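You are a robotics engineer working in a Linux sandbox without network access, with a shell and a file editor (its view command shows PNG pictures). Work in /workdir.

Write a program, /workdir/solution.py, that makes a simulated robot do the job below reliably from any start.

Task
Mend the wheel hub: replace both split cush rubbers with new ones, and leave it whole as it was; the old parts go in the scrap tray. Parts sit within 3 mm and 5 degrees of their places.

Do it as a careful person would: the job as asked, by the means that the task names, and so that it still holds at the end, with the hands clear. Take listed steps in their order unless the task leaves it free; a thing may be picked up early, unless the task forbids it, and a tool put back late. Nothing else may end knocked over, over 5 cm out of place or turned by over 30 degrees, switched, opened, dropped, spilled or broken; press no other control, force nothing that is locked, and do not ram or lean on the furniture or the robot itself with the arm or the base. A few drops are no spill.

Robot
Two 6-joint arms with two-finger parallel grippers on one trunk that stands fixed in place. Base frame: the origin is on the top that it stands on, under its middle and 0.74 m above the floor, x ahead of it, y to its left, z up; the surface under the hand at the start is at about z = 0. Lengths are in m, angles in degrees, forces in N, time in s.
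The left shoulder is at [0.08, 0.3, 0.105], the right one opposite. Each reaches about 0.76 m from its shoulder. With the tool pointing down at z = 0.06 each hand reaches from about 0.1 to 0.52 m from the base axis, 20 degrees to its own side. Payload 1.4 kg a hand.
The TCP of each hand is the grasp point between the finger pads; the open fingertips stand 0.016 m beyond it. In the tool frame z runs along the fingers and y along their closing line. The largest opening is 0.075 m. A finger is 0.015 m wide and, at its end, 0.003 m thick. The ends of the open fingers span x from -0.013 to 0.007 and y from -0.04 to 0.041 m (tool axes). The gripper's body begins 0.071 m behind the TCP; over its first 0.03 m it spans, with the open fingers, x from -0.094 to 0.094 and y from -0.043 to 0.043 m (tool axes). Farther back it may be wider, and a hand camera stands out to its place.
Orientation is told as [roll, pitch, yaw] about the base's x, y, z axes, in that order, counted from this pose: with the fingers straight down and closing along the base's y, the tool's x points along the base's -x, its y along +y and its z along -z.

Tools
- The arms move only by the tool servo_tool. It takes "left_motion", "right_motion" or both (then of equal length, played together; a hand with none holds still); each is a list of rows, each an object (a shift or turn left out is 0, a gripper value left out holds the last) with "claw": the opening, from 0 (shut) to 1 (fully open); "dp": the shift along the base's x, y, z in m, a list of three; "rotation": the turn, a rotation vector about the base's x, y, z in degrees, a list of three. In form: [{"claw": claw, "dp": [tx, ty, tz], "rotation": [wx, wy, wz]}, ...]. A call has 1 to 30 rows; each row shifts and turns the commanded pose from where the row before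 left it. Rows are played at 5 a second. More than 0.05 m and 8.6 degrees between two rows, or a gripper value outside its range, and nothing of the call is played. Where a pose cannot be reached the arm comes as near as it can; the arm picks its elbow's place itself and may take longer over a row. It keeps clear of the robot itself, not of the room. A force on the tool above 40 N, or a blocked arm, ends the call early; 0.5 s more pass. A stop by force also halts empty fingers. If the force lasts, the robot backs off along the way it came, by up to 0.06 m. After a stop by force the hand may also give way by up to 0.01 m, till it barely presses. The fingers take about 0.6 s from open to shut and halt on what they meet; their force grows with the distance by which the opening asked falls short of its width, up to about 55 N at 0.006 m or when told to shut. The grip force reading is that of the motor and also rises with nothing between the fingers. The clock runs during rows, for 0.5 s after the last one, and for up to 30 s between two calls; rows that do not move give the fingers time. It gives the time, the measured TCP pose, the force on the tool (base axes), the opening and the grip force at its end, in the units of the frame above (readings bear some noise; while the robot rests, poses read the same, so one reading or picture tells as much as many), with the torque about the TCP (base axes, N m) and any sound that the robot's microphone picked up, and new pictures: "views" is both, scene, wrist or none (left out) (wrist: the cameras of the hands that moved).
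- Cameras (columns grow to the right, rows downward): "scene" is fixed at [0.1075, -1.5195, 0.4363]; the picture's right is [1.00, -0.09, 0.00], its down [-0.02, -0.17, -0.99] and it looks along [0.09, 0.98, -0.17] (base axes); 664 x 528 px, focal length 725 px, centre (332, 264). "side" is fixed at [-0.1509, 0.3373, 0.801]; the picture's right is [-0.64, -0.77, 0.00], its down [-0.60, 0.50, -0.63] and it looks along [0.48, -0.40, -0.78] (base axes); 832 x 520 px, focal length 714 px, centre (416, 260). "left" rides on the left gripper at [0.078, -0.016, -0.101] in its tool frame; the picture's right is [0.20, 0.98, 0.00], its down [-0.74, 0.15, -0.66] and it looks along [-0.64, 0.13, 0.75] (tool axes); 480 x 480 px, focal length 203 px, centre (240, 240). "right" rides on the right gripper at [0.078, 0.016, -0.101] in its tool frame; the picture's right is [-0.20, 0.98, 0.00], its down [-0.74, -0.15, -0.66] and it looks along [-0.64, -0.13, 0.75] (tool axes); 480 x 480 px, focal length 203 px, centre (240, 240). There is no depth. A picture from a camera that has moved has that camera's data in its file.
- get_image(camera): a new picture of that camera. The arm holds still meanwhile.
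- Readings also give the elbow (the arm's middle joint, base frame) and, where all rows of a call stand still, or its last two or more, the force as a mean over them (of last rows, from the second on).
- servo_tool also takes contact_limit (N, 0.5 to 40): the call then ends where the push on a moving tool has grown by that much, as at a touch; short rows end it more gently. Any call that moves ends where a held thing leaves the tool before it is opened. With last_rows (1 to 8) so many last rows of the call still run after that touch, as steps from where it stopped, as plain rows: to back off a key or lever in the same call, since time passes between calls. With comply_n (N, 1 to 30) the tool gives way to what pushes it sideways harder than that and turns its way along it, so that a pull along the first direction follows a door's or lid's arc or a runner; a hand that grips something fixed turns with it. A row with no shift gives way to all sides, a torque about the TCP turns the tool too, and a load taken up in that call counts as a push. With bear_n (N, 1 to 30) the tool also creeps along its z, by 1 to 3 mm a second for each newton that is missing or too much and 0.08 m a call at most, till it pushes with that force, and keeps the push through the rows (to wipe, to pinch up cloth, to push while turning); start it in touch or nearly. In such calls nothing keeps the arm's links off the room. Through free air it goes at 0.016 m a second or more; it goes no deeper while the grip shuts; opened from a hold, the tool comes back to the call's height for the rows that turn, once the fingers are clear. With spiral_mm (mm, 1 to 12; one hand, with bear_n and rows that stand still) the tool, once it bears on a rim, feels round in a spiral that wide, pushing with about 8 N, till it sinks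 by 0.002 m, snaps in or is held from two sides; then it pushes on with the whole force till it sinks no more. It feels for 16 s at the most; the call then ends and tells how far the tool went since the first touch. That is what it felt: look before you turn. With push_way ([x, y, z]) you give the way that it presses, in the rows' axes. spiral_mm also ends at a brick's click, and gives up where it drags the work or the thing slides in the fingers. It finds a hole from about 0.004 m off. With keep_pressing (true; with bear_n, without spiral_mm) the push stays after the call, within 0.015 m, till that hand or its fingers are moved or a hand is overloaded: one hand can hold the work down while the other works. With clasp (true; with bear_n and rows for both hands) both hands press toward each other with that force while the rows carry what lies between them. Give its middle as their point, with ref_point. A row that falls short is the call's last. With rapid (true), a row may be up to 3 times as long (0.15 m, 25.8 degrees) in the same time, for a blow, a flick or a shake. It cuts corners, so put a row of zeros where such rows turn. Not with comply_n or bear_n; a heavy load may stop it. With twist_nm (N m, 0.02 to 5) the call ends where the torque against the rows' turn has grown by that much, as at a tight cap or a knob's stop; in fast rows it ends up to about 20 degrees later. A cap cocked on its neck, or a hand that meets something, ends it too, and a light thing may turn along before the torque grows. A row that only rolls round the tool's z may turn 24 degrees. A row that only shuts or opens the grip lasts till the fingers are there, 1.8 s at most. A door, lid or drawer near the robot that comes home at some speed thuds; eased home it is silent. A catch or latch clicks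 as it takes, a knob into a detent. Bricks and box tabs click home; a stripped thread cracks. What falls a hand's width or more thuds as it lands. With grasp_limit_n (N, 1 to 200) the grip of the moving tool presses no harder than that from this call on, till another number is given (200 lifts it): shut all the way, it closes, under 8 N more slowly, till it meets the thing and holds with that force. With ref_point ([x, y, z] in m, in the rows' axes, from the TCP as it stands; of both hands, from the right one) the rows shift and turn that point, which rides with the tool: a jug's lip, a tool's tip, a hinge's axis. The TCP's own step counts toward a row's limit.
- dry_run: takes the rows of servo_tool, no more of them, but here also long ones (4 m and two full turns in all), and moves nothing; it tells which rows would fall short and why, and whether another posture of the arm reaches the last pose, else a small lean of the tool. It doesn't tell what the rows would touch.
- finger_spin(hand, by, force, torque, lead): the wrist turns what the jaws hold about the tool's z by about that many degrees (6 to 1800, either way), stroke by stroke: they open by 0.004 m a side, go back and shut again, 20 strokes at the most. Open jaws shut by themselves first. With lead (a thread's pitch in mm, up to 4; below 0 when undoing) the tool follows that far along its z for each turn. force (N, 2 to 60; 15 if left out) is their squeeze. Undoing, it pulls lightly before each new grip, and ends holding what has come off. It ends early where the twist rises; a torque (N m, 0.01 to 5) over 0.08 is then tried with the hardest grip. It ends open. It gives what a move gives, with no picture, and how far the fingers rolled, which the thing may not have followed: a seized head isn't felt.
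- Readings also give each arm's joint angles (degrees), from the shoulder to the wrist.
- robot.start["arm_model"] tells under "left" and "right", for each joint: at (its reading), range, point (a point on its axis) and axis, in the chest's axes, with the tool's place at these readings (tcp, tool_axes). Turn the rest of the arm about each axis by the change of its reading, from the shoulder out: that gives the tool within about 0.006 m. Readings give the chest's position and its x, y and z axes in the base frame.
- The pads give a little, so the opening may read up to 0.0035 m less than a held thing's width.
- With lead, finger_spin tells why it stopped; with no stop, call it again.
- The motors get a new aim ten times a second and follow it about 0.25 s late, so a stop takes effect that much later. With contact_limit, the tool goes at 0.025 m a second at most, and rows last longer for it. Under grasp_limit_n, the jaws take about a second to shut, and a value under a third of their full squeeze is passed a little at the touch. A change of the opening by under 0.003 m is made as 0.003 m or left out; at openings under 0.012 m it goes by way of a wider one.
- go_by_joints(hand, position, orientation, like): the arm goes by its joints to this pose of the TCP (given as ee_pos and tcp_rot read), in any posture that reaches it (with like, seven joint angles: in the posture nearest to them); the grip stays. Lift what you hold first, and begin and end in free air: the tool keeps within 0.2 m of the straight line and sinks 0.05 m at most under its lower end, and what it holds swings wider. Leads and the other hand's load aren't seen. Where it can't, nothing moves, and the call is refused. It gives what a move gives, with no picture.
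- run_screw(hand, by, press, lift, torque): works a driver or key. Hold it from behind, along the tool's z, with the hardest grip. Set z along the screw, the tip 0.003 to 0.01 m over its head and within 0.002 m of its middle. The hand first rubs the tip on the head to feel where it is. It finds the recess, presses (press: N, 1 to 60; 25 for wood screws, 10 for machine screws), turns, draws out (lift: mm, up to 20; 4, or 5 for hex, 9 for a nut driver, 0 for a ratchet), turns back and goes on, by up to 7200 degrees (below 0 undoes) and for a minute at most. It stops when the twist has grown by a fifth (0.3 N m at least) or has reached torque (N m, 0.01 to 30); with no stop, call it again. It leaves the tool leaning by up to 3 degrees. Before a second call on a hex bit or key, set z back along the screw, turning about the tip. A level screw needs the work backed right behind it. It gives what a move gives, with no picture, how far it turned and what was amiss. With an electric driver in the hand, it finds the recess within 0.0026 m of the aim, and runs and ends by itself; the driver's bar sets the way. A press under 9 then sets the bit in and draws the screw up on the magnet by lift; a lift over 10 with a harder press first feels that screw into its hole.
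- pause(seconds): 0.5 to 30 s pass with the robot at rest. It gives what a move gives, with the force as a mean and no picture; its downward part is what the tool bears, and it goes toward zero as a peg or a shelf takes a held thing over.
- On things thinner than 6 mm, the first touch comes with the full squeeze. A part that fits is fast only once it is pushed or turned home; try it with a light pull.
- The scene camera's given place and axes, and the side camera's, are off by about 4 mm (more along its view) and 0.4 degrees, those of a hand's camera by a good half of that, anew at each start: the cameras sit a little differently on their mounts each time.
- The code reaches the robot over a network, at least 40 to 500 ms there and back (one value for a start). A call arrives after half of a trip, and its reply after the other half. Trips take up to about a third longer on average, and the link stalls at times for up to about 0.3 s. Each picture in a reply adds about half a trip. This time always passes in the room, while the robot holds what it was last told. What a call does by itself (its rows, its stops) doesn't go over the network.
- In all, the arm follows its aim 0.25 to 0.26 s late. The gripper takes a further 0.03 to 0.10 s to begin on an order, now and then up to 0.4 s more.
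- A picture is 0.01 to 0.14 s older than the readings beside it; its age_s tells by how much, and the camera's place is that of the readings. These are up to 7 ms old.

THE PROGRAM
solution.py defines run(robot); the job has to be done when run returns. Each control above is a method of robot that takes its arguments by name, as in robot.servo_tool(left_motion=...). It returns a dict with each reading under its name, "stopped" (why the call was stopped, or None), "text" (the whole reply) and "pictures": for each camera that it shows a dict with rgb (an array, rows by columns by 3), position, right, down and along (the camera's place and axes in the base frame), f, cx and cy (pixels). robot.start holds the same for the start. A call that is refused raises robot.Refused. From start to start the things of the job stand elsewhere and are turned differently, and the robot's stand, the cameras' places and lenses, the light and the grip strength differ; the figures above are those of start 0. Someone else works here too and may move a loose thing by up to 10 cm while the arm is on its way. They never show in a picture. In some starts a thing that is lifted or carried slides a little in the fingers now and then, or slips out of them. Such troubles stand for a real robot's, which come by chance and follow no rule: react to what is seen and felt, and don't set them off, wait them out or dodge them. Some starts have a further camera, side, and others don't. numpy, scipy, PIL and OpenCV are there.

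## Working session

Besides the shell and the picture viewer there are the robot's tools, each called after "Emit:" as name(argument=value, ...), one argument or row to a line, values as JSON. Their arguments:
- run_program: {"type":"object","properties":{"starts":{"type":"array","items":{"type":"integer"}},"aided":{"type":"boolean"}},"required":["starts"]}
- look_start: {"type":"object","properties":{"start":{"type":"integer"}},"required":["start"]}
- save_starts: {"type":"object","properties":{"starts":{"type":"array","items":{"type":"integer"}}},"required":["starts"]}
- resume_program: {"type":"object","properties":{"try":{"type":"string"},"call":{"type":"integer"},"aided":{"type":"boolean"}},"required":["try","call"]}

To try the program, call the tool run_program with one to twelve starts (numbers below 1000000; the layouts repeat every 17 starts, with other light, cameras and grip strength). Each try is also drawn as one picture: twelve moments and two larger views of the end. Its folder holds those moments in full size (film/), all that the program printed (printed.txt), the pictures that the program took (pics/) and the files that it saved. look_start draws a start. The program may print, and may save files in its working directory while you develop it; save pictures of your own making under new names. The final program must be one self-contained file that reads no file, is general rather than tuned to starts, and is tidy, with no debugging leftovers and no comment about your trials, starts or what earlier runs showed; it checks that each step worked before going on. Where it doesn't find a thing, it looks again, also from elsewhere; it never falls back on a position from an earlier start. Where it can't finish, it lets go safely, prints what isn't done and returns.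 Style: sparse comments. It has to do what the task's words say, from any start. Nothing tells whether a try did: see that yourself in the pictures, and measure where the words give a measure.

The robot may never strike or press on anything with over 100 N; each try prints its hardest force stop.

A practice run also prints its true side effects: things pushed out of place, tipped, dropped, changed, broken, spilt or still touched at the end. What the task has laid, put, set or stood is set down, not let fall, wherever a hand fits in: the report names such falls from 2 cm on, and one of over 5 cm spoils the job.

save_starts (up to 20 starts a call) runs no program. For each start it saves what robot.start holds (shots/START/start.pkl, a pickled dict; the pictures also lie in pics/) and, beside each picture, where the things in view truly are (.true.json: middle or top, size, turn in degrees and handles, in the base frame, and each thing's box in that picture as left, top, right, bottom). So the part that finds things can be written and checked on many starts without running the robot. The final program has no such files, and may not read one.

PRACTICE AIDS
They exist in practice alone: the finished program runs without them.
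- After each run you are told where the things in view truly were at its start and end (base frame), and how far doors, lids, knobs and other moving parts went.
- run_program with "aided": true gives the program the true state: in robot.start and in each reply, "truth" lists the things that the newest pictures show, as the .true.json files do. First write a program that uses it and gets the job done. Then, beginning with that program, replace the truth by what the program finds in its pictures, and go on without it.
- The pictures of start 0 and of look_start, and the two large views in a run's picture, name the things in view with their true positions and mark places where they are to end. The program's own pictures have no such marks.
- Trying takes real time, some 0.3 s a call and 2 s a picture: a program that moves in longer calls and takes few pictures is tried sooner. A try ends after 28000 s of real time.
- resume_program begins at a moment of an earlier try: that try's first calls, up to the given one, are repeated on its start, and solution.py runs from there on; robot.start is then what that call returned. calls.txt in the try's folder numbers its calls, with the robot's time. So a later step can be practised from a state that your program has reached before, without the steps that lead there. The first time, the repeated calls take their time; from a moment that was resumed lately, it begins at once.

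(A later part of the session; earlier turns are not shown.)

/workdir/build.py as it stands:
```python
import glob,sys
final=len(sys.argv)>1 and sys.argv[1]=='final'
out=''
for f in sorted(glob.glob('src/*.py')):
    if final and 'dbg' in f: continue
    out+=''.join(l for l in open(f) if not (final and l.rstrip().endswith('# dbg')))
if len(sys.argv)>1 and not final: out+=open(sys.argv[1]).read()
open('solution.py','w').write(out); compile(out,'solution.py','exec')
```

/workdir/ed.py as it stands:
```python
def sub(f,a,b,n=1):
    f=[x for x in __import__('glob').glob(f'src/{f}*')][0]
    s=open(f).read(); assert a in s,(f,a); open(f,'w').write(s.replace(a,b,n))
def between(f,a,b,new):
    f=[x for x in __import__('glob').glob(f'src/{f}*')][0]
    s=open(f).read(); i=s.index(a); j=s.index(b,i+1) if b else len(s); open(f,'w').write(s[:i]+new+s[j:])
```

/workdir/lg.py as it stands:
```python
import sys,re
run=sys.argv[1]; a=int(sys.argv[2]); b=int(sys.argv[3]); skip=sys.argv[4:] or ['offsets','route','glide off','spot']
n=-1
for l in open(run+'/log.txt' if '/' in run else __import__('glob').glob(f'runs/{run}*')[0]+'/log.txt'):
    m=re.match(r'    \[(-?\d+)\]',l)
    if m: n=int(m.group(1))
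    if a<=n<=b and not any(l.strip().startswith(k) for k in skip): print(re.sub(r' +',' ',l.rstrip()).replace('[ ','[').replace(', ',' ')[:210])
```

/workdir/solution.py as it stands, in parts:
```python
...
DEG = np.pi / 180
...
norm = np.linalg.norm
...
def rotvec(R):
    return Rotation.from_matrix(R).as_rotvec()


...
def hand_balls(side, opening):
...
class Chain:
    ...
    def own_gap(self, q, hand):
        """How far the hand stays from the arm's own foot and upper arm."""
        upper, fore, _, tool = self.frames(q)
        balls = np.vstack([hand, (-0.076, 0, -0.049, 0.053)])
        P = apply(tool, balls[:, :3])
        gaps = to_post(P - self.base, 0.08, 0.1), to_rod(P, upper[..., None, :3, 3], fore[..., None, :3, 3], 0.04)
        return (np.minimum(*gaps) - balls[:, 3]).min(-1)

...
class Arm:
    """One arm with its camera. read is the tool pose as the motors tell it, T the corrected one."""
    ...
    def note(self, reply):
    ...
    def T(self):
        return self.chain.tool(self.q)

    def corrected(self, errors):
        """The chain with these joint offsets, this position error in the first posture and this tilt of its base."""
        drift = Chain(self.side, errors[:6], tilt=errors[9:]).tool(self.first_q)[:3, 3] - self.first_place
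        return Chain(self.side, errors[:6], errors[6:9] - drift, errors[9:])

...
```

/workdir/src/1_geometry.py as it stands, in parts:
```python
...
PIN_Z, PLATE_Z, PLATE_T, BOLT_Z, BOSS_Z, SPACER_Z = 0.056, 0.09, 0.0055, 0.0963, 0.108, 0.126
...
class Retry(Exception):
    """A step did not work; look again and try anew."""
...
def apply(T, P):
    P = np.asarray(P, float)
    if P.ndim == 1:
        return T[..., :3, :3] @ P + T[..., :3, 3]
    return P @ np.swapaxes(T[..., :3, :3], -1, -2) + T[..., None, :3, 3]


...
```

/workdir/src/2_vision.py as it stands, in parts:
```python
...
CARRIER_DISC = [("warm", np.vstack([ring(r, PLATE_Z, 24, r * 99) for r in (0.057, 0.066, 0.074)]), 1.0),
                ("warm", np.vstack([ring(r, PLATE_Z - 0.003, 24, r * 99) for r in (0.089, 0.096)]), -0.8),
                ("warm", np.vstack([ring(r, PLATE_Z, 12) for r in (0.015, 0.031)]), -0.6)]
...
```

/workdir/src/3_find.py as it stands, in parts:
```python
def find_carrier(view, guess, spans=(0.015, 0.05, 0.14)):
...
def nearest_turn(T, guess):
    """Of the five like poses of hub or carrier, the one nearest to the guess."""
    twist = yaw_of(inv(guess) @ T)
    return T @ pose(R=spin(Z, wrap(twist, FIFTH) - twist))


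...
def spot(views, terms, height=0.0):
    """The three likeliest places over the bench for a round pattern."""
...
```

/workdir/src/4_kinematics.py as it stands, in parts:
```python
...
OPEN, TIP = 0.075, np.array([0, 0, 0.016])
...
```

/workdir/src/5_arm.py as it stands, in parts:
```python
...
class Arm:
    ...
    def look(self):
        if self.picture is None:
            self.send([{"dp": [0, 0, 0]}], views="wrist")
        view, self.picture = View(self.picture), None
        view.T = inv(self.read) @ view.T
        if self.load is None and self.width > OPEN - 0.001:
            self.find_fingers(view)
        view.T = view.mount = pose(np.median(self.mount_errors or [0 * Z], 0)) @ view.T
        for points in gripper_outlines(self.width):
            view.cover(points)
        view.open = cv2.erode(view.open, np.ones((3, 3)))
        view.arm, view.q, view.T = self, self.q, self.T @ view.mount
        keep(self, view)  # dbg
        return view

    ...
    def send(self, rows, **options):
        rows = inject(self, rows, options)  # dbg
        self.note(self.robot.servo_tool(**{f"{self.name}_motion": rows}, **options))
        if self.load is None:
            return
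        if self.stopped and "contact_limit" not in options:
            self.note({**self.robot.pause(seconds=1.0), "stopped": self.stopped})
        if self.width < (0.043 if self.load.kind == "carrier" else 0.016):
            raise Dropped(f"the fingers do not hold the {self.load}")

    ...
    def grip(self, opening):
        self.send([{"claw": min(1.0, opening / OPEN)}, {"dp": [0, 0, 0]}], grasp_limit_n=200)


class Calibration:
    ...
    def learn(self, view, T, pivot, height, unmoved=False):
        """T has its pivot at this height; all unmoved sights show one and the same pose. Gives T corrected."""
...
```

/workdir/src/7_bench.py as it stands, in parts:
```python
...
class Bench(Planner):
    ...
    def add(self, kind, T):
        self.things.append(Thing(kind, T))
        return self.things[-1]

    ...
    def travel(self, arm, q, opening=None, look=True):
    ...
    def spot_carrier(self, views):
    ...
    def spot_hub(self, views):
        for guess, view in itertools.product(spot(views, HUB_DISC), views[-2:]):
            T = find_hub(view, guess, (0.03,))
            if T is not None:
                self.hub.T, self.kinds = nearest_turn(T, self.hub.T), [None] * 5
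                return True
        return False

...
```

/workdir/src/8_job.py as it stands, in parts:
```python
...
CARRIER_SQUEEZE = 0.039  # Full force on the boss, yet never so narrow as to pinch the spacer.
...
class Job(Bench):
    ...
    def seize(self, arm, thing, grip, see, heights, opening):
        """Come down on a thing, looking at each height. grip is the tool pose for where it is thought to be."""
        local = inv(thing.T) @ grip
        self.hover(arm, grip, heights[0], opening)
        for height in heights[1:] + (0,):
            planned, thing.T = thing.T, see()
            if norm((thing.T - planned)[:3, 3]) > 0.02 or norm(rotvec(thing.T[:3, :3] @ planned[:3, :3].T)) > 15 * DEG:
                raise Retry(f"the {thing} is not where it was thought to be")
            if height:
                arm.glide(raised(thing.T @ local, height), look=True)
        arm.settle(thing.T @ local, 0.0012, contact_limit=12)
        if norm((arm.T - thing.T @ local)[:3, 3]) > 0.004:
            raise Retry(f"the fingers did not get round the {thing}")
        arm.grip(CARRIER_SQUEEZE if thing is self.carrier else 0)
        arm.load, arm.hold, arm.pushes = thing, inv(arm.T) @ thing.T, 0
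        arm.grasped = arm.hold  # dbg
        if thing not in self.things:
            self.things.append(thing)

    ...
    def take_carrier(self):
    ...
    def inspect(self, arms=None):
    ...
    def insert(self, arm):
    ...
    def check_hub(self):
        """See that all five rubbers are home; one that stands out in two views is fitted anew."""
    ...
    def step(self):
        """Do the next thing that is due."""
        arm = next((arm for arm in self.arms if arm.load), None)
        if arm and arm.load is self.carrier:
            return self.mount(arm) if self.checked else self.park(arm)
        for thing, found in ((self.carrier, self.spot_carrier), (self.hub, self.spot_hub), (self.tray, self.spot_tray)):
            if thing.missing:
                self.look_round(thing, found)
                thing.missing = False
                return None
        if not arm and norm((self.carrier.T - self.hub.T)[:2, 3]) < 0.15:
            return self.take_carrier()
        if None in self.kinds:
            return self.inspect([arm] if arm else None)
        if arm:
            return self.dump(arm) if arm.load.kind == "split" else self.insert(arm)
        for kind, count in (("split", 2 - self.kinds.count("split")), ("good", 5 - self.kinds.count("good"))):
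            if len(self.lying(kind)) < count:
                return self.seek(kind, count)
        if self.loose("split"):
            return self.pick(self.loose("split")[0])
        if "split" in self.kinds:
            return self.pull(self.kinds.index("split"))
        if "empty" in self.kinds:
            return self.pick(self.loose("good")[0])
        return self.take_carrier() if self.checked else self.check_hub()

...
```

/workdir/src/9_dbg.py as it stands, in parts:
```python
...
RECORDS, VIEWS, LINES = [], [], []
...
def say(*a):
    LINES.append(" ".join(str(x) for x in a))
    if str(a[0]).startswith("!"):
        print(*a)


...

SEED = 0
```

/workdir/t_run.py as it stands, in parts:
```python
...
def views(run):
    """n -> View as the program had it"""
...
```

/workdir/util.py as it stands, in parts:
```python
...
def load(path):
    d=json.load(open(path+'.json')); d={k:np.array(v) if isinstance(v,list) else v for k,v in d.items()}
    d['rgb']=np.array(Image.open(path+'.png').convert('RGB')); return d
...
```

```bash
cd /workdir && grep -A12 "  trace" runs/024_start42/log.txt | cut -c1-200; python3 lg.py 024_start42 105 121 | cut -c1-200 | tail -50; python3 lg.py 024_start52 10 22 spot | cut -c1-200
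```

```text
  trace 
  File "solution.py", line 1395, in pick
    self.see_load(arm, fresh=True)
    ~~~~~~~~~~~~~^^^^^^^^^^^^^^^^^
  File "solution.py", line 1184, in see_load
    view, T = arm.look(), arm.T @ arm.hold
              ~~~~~~~~^^
  File "solution.py", line 746, in look
    view, self.picture = View(self.picture), None
                         ~~~~^^^^^^^^^^^^^^
  File "solution.py", line 130, in __init__
    self.image = cv2.GaussianBlur(np.asarray(picture["rgb"], np.float32), (0, 0), 0.6)
                                             ~~~~~~~^^^^^^^
 [105] t 282.9 left [-0.0553 0.4301 0.1287] [-2.5 -8.3 169.5] F [-1.6 0.3 0.9] w 0.042 0.1
 rubber [10.4 436.6 16.4] rot [0.2 -0.1 -0. ] [1.0]
! 105 the good rubber is not where it was thought to be
 grasp good rubber left 0.04 lean 0 [-130. -15. 137. 51. 92. 29.]
 [106] t 284.4 left [-0.0476 0.4504 0.1284] [-1.8 -7.6 159.8] F [1.2 -0.9 -1.2] w 0.042 0.0
 rubber [11.7 437. 16.7] rot [0.1 -0. -0. ] [0.98]
 [107] t 286.6 left [-0.046 0.4542 0.0614] [-2.3 -8.1 158.9] F [-0.1 -1.1 0.1] w 0.042 0.1
 rubber [10.6 436.3 15.8] rot [0.2 -0. -0. ] [1.0]
 [108] t 288.9 left [-0.048 0.453 0.0387] [-2.3 -8.1 159.6] F [-1.1 0.4 0.3] w 0.042 0.1 stopped in row 3 (left hand): the arm was blocked; the commanded pose is now the measured one
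 note 108 stopped in row 3 (left hand): the arm was blocked; the commanded pose is now the measured one None
 [109] t 290.7 left [-0.0478 0.4529 0.0387] [-2.2 -8.1 159.5] F [0.8 -0.4 0.2] w 0.0238 59.8 stopped in row 2 (left hand): the arm was blocked; the commanded pose is now the measured one
 note 109 stopped in row 2 (left hand): the arm was blocked; the commanded pose is now the measured one None
 TRUTH cush ru [0.008 0.42 0.014] -30.0 0
 [110] t 292.1 left [-0.0479 0.4529 0.0387] [-2.2 -8.1 159.5] F [0.7 0.8 0.3] w 0.0238 60.5 stopped in row 1 (left hand): the arm was blocked; the commanded pose is now the measured one
 note 110 stopped in row 1 (left hand): the arm was blocked; the commanded pose is now the measured one None
 [111] t 293.8 left [-0.0479 0.4529 0.0387] [-2.2 -8.1 159.5] F [0.2 0.0 0.9] w 0.0238 60.1 stopped in row 1 (left hand): the arm was blocked; the commanded pose is now the measured one
 note 111 stopped in row 1 (left hand): the arm was blocked; the commanded pose is now the measured one None
 trace
 File "solution.py" line 1395 in pick
 self.see_load(arm fresh=True)
 ~~~~~~~~~~~~~^^^^^^^^^^^^^^^^^
 File "solution.py" line 1184 in see_load
 view T = arm.look() arm.T @ arm.hold
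 ~~~~~~~~^^
 File "solution.py" line 746 in look
 view self.picture = View(self.picture) None
 ~~~~^^^^^^^^^^^^^^
 File "solution.py" line 130 in __init__
 self.image = cv2.GaussianBlur(np.asarray(picture["rgb"] np.float32) (0 0) 0.6)
 ~~~~~~~^^^^^^^
TypeError: 'NoneType' object is not subscriptable

 set aside [349.6 79.6 33.2] rot [46.6 173.8 -0.1] 0.48
 [112] t 300.6 left [0.3563 0.3954 0.1085] [-1.2 -8.6 36.1] F [-3.6 -0.7 -2.1] w 0.0238 59.9
 TRUTH cush ru [0.357 0.383 0.087] -154.0 1
 [113] t 304.5 left [0.3458 0.0571 0.1004] [-0.2 -8.6 -30.5] F [-2.8 3.1 -1.7] w 0.0238 59.9
 TRUTH cush ru [0.352 0.081 0.076] 140.0 1
 [114] t 305.8 left [0.3461 0.057 0.0798] [-0.6 -8.2 -30.8] F [-0.9 0.2 0.7] w 0.0238 60.2
 TRUTH cush ru [0.352 0.081 0.056] 139.0 1
 [115] t 307.9 left [0.3464 0.0558 0.0457] [-0.2 -8.3 -31.0] F [1.7 -1.7 -0.1] w 0.0238 60.0
 TRUTH cush ru [0.353 0.081 0.022] 139.0 1
 [116] t 309.4 left [0.3463 0.056 0.0377] [-0.2 -8.3 -30.9] F [-1.8 1.7 -0.2] w 0.0238 60.2 stopped in row 3 (left hand): the force on the tool changed by as much as was asked; the commanded pose now 
 TRUTH cush ru [0.353 0.081 0.014] 139.0 1
 [117] t 310.7 left [0.3464 0.056 0.0379] [-0.2 -8.3 -30.9] F [-0.4 0.1 -0.3] w 0.0418 0.0
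 TRUTH cush ru [0.353 0.081 0.014] 139.0 0
 [118] t 312.8 left [0.3463 0.0573 0.1058] [-0.2 -8.2 -30.9] F [0.1 0.7 -0.7] w 0.0418 0.0
 rubber [349.5 79.6 14. ] rot [-0.1 -0. 0. ] [1.0]
 [119] t 317.1 left [0.2483 0.4358 0.223] [1.3 -33.4 34.0] F [0.3 -0.1 0.1] w 0.0418 0.1
 [120] t 318.4 right [0.2233 -0.4153 0.2104] [0.1 -24.9 -35.0] F [-1.2 0.3 -0.6] w 0.075 0.1
 END [{'name': 'cush rubber' 'centre': [0.306 0.2 0.062] 'size': [0.03 0.03 0.028] 'yaw': -90.0 'tilt': 0 'foot_top_z': [0.048 0.076]} {'name': 'cush rubber' 'centre': [0.353 0.081 0.014] 'size': [0.0
 [10] t 29.1 right [0.2528 0.0069 0.1152] [1.8 -10.5 36.0] F [-1.7 -3.0 -1.2] w 0.0476 42.8
 [11] t 31.6 right [0.2529 0.007 0.1489] [1.8 -10.6 36.0] F [0.8 1.1 -1.5] w 0.039 0.0 stopped in row 8 (right hand): the held thing left the tool; the commanded pose is now the measured one
 note 11 stopped in row 8 (right hand): the held thing left the tool; the commanded pose is now the measured one None
 SLIDE 11 sprocket carrier [7.3 0. 32.9] tilt 0 0 w 0.039
 [12] t 33.3 right [0.2528 0.0072 0.1484] [1.8 -10.6 36.0] F [1.7 1.4 1.1] w 0.039 0.0 stopped in row 8 (right hand): the held thing left the tool; the commanded pose is now the measured one
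 note 12 stopped in row 8 (right hand): the held thing left the tool; the commanded pose is now the measured one None
 SLIDE 12 sprocket carrier [7.3 -0.2 32.4] tilt 0 0 w 0.039
! 12 dropped
 [13] t 34.6 right [0.253 0.0074 0.1491] [1.8 -10.6 36.0] F [0.2 -0.9 -1.2] w 0.06 0.0
 [14] t 36.2 right [0.2529 0.0069 0.1742] [1.9 -10.7 36.0] F [-2.7 -4.6 -3.2] w 0.06 0.1
 glide off [-0.1 -0.2 -0.9] [0.1 -0. 0. ]
 route [0.015 0. ] [0. 0.] 0.74
 [15] t 40.9 right [0.233 -0.4196 0.2143] [0.4 -27.2 -34.8] F [2.0 -0.5 2.4] w 0.06 0.1
 route [0. 0.] [0. 0.] 0.3
 [16] t 44.1 left [0.2291 0.1558 0.2214] [-1.1 -25.8 -38.5] F [-0.6 -1.0 0.6] w 0.075 0.1
 route [0. 0.] [0. 0.] 0.3
 [17] t 47.4 left [0.2568 0.3517 0.2094] [-0.5 -25.3 15.9] F [0.4 -0.4 0.2] w 0.075 0.0
 route [0. 0.] [0. 0.] 0.4
 [18] t 51.1 right [0.2368 -0.1528 0.2237] [0.8 -28.2 39.9] F [-0.9 -1.2 1.4] w 0.075 0.0
 carrier [525.3 -53.9 21.5] rot [-14. 5.3 14.7] 0.19
 carrier [480.9 -90.9 2.9] rot [-12.8 -2.8 -9.8] 0.25
 carrier [535.5 -55. 35.5] rot [9.5 5.3 4.3] 0.51
 carrier [535.5 -55. 35.5] rot [9.5 5.3 4.3] 0.51
 carrier [599.5 -218.1 -0.7] rot [-16.2 -5.3 -38.2] 0.43
 carrier [666.8 -286.8 -43.8] rot [-23.1 -3.8 18.9] 0.74
 carrier [686.7 -301.6 -47.4] rot [-27.3 -2. 24.1] 0.12
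 carrier [686.3 -302. -46.5] rot [-27.4 -2.4 23.8] 0.12
 route [0. 0.] [0. 0.] 0.24
 [19] t 54.5 right [0.2559 0.0083 0.1675] [0.2 -23.2 60.5] F [-1.0 -1.9 -0.6] w 0.075 0.1
 hub [249.8 4.5 58.1] rot [-0.6 -0.8 -6. ] 0.17
 hub [252.2 18.3 67.1] rot [8.2 -0.6 17.7] 0.18
 hub [253.3 16.9 68.8] rot [6.3 -5.1 15. ] 0.18
! 19 the hub is not in sight
 route [0. 0.] [0. 0.] 0.65
 [20] t 59.6 right [0.2338 -0.42 0.212] [0.4 -27.5 -34.2] F [1.0 -1.5 1.1] w 0.075 0.0
 route [0. 0.] [0. 0.] 0.3
 [21] t 62.7 left [0.2284 0.155 0.2206] [-1.6 -25.8 -38.4] F [-1.6 0.6 -3.7] w 0.075 0.1
 route [0. 0.] [0. 0.] 0.3
 [22] t 66.0 left [0.2556 0.3511 0.2107] [-0.4 -25.6 16.0] F [-0.4 0.0 -1.4] w 0.075 0.0
 route [0. 0.] [0. 0.] 0.4
```

```bash
cd /workdir && ls runs/024_start42 runs/024_start42/film | head -80 | tr '\n' ' '; grep "offsets left" runs/024_start42/log.txt | tail -1; grep -l "was blocked;" runs/*/log.txt; python3 - <<'E'
import pickle
R,K=pickle.load(open('runs/024_start42/log.pkl','rb'))
for n in (107,108,109,110):
    r=R[n+1][1]; print(r['text'][:900]); print()
E
```

```text
runs/024_start42: calls.txt film film.png log.pkl log.txt o000_left.jpg o000_right.jpg o001_left.jpg o002_right.jpg o004_left.jpg o006_right.jpg o008_left.jpg o010_right.jpg o012_left.jpg o014_right.jpg o016_left.jpg o017_left.jpg o021_left.jpg o022_left.jpg o029_left.jpg o030_left.jpg o031_left.jpg o032_left.jpg o038_left.jpg o039_left.jpg o044_left.jpg o045_left.jpg o046_left.jpg o054_left.jpg o058_left.jpg o059_left.jpg o060_left.jpg o061_left.jpg o063_right.jpg o065_left.jpg o067_right.jpg o069_left.jpg o071_right.jpg o073_left.jpg o074_left.jpg o077_left.jpg o078_left.jpg o079_left.jpg o084_left.jpg o085_left.jpg o086_left.jpg o089_left.jpg o090_left.jpg o091_left.jpg o092_left.jpg o093_left.jpg o094_left.jpg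 o095_left.jpg o096_left.jpg o097_left.jpg o098_left.jpg o099_left.jpg o103_left.jpg o105_left.jpg o106_left.jpg o107_left.jpg o118_left.jpg pics printed.txt solution.py  runs/024_start42/film: 00_0s.png 01_18s.png 02_48s.png 03_69s.png 04_87s.png 05_105s.png 06_131s.png 07_167s.png 08_199s.png 09_238s.png 10_301s.png 11_319s.png       offsets left [-0.   0.3  0.   7.9 -1.7  0.9] [0.  0.  1.1] [ 0.5 -0.3] was [259.1 201.8  62.7] rot [-0.  -0.1 -0.2] now [259.1 201.8  62.7] rot [-0.  -0.1 -0.3]
runs/014_start8/log.txt
runs/015_start8/log.txt
runs/017_start8/log.txt
runs/020_start25/log.txt
runs/024_start42/log.txt
time: 286.6
left_ee_pos: [-0.046, 0.4542, 0.0614]
left_tcp_rot: [-2.3, -8.1, 158.9]
left_force: [-0.1, -1.1, 0.1]
left_wrist_torque: [-0.01, -0.01, -0.01]
left_gripper_width: 0.042
left_grasp_force: 0.1
left_joint angles: [-129.3, -16.9, 0.0, 132.7, 56.0, 92.0, 29.3]
left_elbow: [0.096, 0.2561, 0.3579]
right_ee_pos: [0.2233, -0.4154, 0.2097]
right_tcp_rot: [0.1, -24.9, -35.1]
right_force: [0.3, 0.9, 0.2]
right_wrist_torque: [0.0, -0.01, -0.02]
right_gripper_width: 0.075
right_grasp_force: 0.1
right_joint angles: [-35.3, -25.1, 0.0, 105.0, 75.2, 89.8, -0.2]
right_elbow: [-0.0148, -0.2471, 0.3439]
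left joints allow a turn about the tool's z of: [160.0, -90.0]
chest position: [0.0001, 0.0, 0.1051]
chest axes: [[1.0, 0.0, 0.0], [0.0, 1.0, 0.0], [0.0, 0.0, 1.0]]

time: 288.9
left_ee_pos: [-0.048, 0.453, 0.0387]
left_tcp_rot: [-2.3, -8.1, 159.6]
left_force: [-1.1, 0.4, 0.3]
left_wrist_torque: [0.0, 0.0, 0.04]
left_gripper_width: 0.042
left_grasp_force: 0.1
left_joint angles: [-130.1, -15.3, 0.0, 136.9, 50.3, 92.0, 29.2]
left_elbow: [0.092, 0.262, 0.36]
right_ee_pos: [0.2231, -0.4156, 0.2097]
right_tcp_rot: [0.1, -24.9, -35.1]
right_force: [-0.1, -0.6, 0.3]
right_wrist_torque: [-0.02, 0.03, -0.03]
right_gripper_width: 0.075
right_grasp_force: 0.1
right_joint angles: [-35.4, -25.1, 0.0, 105.0, 75.2, 89.8, -0.2]
right_elbow: [-0.0148, -0.2471, 0.3439]
left joints allow a turn about the tool's z of: [160.0, -90.0]
chest position: [0.0001, 0.0, 0.1051]
chest axes: [[1.0, 0.0, 0.0], [0.0, 1.0, 0.0], [0.0, 0.0, 1.0]]
stops so far: 1
stopped in row 3 (left hand): the arm was blocked; the commanded pose is now the measured one

time: 290.7
left_ee_pos: [-0.0478, 0.4529, 0.0387]
left_tcp_rot: [-2.2, -8.1, 159.5]
left_force: [0.8, -0.4, 0.2]
left_mean force: [0.1, -0.01, -0.07]
left_wrist_torque: [0.01, 0.02, -0.02]
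left_gripper_width: 0.0238
left_grasp_force: 59.8
left_joint angles: [-130.0, -15.3, 0.0, 136.9, 50.4, 92.0, 29.2]
left_elbow: [0.092, 0.262, 0.36]
right_ee_pos: [0.223, -0.4157, 0.2097]
right_tcp_rot: [0.1, -24.9, -35.2]
right_force: [0.9, -1.2, 0.9]
right_mean force: [0.22, -0.27, 0.43]
right_wrist_torque: [-0.03, 0.01, -0.07]
right_gripper_width: 0.075
right_grasp_force: 0.0
right_joint angles: [-35.4, -25.1, 0.0, 105.0, 75.2, 89.8, -0.2]
right_elbow: [-0.0148, -0.2471, 0.3439]
left joints allow a turn about the tool's z of: [160.0, -90.0]
chest position: [0.0001, 0.0, 0.1051]
chest axes: [[1.0, 0.0, 0.0], [0.0, 1.0, 0.0], [0.0, 0.0, 1.0]]
stops so far: 2
stopped in row 2 (left hand): the arm was b

time: 292.1
left_ee_pos: [-0.0479, 0.4529, 0.0387]
left_tcp_rot: [-2.2, -8.1, 159.5]
left_force: [0.7, 0.8, 0.3]
left_mean force: [0.36, 0.01, -0.2]
left_wrist_torque: [0.01, -0.03, 0.04]
left_gripper_width: 0.0238
left_grasp_force: 60.5
left_joint angles: [-130.0, -15.3, 0.0, 136.9, 50.4, 92.0, 29.2]
left_elbow: [0.092, 0.262, 0.36]
right_ee_pos: [0.223, -0.4157, 0.2097]
right_tcp_rot: [0.1, -24.9, -35.2]
right_force: [0.8, 0.3, 0.8]
right_mean force: [0.45, -0.07, 0.88]
right_wrist_torque: [-0.02, 0.01, -0.04]
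right_gripper_width: 0.075
right_grasp_force: 0.1
right_joint angles: [-35.4, -25.1, 0.0, 105.0, 75.2, 89.8, -0.2]
right_elbow: [-0.0148, -0.2471, 0.3439]
left joints allow a turn about the tool's z of: [160.0, -90.0]
chest position: [0.0001, 0.0, 0.1051]
chest axes: [[1.0, 0.0, 0.0], [0.0, 1.0, 0.0], [0.0, 0.0, 1.0]]
stops so far: 3
stopped in row 1 (left hand): the arm was bloc
```

```bash
cd /workdir && cat > t_block.py <<'E'
import pickle,glob,re,numpy as np, solution as S
from solution import *
out=[]
for d in sorted(glob.glob('runs/01[4-9]*')+glob.glob('runs/02*')):
    try: R,K=pickle.load(open(d+'/log.pkl','rb')); log=open(d+'/log.txt').read()
    except Exception as e: continue
    class Rb: start=R[0][1]
    for name in ('left','right'):
        m=re.findall(r'offsets %s \[(.*?)\] \[(.*?)\] \[(.*?)\]'%name,log)
        if not m: continue
        e=np.r_[np.array(m[-1][0].split(),float)*DEG,np.array(m[-1][1].split(),float)/1000,np.array(m[-1][2].split(),float)*DEG]
        arm=Arm(Rb,name); arm.chain=arm.corrected(e)
        for i,(n,r) in enumerate(R):
            if n!=name: continue
            arm.note(r); b='was blocked;' in (r.get('stopped') or '')
            dd=norm((arm.T-arm.read)[:3,3]); 
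            if dd>.05 or b: out.append((round(dd*1000,1),b,d[5:],i-1,(arm.q/DEG).round(),round(norm(rotvec(arm.T[:3,:3]@arm.read[:3,:3].T))/DEG,1), round(1000*arm.chain.own_gap(arm.q,hand_balls(arm.side,arm.width)))))
for o in sorted(out,key=lambda o:o[0]): print(*o)
E
python3 t_block.py
```

```text
50.0 False 022_start48 23 [138.  -0. 117.  58.  89.   2.] 8.2 60
50.0 False 022_start48 25 [138.  -0. 118.  58.  89.   2.] 8.2 60
50.1 False 022_start48 24 [138.  -0. 118.  57.  89.   2.] 8.2 60
52.6 False 020_start25 96 [-102.  -17.  116.   73.   92.   22.] 8.3 60
57.1 False 024_start42 104 [-118.  -20.  119.   73.   92.   28.] 8.2 53
60.4 False 024_start42 106 [-130.  -18.  118.   72.   92.   29.] 8.4 57
60.7 False 024_start42 107 [-129.  -17.  133.   56.   92.   29.] 8.3 50
60.9 False 020_start25 101 [-129.  -18.  124.   65.   92.   29.] 8.6 58
61.0 True 024_start42 108 [-130.  -15.  137.   50.   92.   29.] 8.4 41
61.0 True 024_start42 109 [-130.  -15.  137.   50.   92.   29.] 8.4 40
61.0 True 024_start42 110 [-130.  -15.  137.   50.   92.   29.] 8.4 40
61.0 True 024_start42 111 [-130.  -15.  137.   50.   92.   29.] 8.4 40
61.4 False 020_start25 98 [-129.  -16.  133.   56.   92.   29.] 8.6 51
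61.5 True 020_start25 99 [-129.  -15.  137.   51.   92.   29.] 8.6 41
61.5 True 020_start25 100 [-129.  -15.  137.   51.   92.   29.] 8.6 41
61.6 False 020_start25 97 [-133.  -20.  119.   72.   92.   26.] 8.6 52
62.0 False 024_start42 105 [-137.  -21.  120.   73.   92.   32.] 8.4 45
```

```bash
cd /workdir && python3 - <<'E'
from ed import *
sub(5,'''        if self.stopped and "contact_limit" not in options:
            self.note({**self.robot.pause(seconds=1.0), "stopped": self.stopped})
''','''        if "left the tool" in (self.stopped or ""):
            self.note({**self.robot.pause(seconds=1.0), "stopped": self.stopped})
''')
sub(5,'''        if self.picture is None:
            self.send([{"dp": [0, 0, 0]}], views="wrist")
''','''        if self.picture is None:
            self.note(self.robot.get_image(camera=self.name))
''')
sub(8,'''        arm.grip(CARRIER_SQUEEZE if thing is self.carrier else 0)
''','''        arm.grip(CARRIER_SQUEEZE if thing is self.carrier else 0)
        if abs(arm.width - (0.048 if thing is self.carrier else 0.025)) > 0.006:
            arm.grip(opening)
            raise Retry(f"the fingers did not close on the {thing}")
''')
sub(8,'''        if arm:
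            return self.dump''','''        if SKIP:  # dbg
            return self.take_carrier() if self.checked else self.check_hub()  # dbg
        if arm:
            return self.dump''')
sub(9,"SEED = 0","SEED = SKIP = 0")
E
python3 - <<'E'
import pickle
R,K=pickle.load(open('/workdir/runs/024_start42/log.pkl','rb'))
import glob
# widths right after grips
import re
ws=[]
for f in glob.glob('/workdir/runs/02[0-4]*/log.txt'):
    for m in re.finditer(r'\] w (0\.\d+) (\d+\.\d+)',open(f).read()):
        if float(m.group(2))>25 and float(m.group(1))>.005: ws.append(round(float(m.group(1)),3))
import collections; print(sorted(collections.Counter(ws).items()))
E
grep -n "get_image" *.py src/*.py | head
```

```text
[(0.022, 5), (0.023, 676), (0.024, 1122), (0.025, 44), (0.031, 9), (0.046, 17), (0.047, 77), (0.048, 751)]
solution.py:1722:    last = robot.get_image(camera="scene")
src/5_arm.py:48:            self.note(self.robot.get_image(camera=self.name))
src/9_dbg.py:64:    last = robot.get_image(camera="scene")
```

```bash
cd /workdir && python3 - <<'E'
from ed import *
sub(5,'''            self.note(self.robot.get_image(camera=self.name))
''','''            self.send([{"dp": [0, 0, 0]}], views="wrist")
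''')
E
grep -H "\] w 0.03[01][0-9]* [2-9][0-9]" runs/02[0-4]*/log.txt | cut -c1-170
cat > e_cdrop.py <<'E'

SKIP = 1
_inject = inject
COUNT = []


def inject(arm, rows, options):
    """Drops the carrier at a random row of a travel."""
    import inspect
    if arm.load is None or arm.load.kind != "carrier" or "follow" not in [f.function for f in inspect.stack()[:5]] or len(rows) < 6:
        return rows
    COUNT.append(1)
    if len(COUNT) not in (1, 3):
        return rows
    rng = np.random.default_rng(int(abs(sum(arm.robot.start["left_ee_pos"]) + 3 * sum(arm.robot.start["right_tcp_rot"])) * 1e4) + SEED + len(COUNT))
    k = int(rng.uniform(0, len(rows) - 2))
    n = len(rows)
    rows = [dict(r) for r in rows[:k + 3]]
    rows[k]["claw"] = (arm.width + 0.012) / OPEN
    rows += [{"dp": [0, 0, 0]}] * (k + 3 - len(rows)) + [{"claw": 0.039 / OPEN}, {"dp": [0, 0, 0]}]
    say("! inject", len(RECORDS) - 1, [f.function for f in inspect.stack()[5:7]], k, "of", n)
    options["views"] = "wrist"
    return rows
E
python3 - <<'E'
import sys; sys.path.insert(0,'/workdir')
from ed import *
between(7,'''    def spot_carrier(self, views):''','''    def spot_hub(''','''    def spot_carrier(self, views):
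        first = self.carrier is None
        for height in (0,) if self.closed else (-PIN_Z, 0):
            for guess in spot(views, CARRIER_DISC, height):
                seen = False
                for view in views[-2:]:
                    T = find_carrier(view, guess, (0.03, 0.06))
                    if T is not None and -0.07 < apply(T, Z * PLATE_Z)[2] - PLATE_Z < 0.04:
                        seen, guess = True, self.calibration.learn(view, T, Z * PLATE_Z, PLATE_Z + height, unmoved=first)
                if seen:
                    if first:
                        self.carrier, self.hub = self.add("carrier", guess), self.add("hub", guess)
                    self.carrier.T = nearest_turn(guess, self.carrier.T)
                    if self.closed:
                        self.hub.T = self.carrier.T
                    return True
        return False

''')
E
python3 build.py e_cdrop.py
```

```text
runs/024_start46/log.txt:    [57] t 135.5 left [0.271, -0.0738, 0.0839] [-3.2, -8.8, -57.9] F [-1.2, 1.2, -0.2] w 0.0313 57.5  
runs/024_start46/log.txt:    [58] t 141.2 left [0.2711, -0.0739, 0.0894] [-3.0, -8.7, -58.2] F [1.1, -0.3, 0.5] w 0.0311 57.2  
runs/024_start46/log.txt:    [59] t 146.9 left [0.2713, -0.0743, 0.0968] [-3.0, -8.7, -58.3] F [-2.1, 2.7, -1.6] w 0.0311 57.0  
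runs/024_start46/log.txt:    [60] t 152.6 left [0.2711, -0.0742, 0.1027] [-2.9, -8.8, -58.2] F [-0.5, 2.6, -0.9] w 0.0311 56.9  
runs/024_start46/log.txt:    [61] t 154.4 left [0.271, -0.0731, 0.1285] [-3.3, -8.9, -57.8] F [-1.9, 2.6, -0.7] w 0.0311 57.2  
runs/024_start46/log.txt:    [62] t 158.8 left [0.3369, 0.2231, 0.1094] [-2.5, -8.6, -18.1] F [3.2, -0.7, 1.7] w 0.0311 57.5  
runs/024_start46/log.txt:    [63] t 160.3 left [0.3359, 0.222, 0.0796] [-3.1, -8.9, -17.9] F [0.5, 0.7, 1.1] w 0.0311 56.6  
runs/024_start46/log.txt:    [64] t 162.5 left [0.3358, 0.2215, 0.047] [-3.0, -8.8, -18.3] F [-0.3, -0.1, 0.6] w 0.0311 57.5  
runs/024_start46/log.txt:    [65] t 163.9 left [0.3352, 0.2222, 0.0352] [-3.0, -8.8, -18.3] F [0.1, 0.2, 1.5] w 0.0311 57.0  
```

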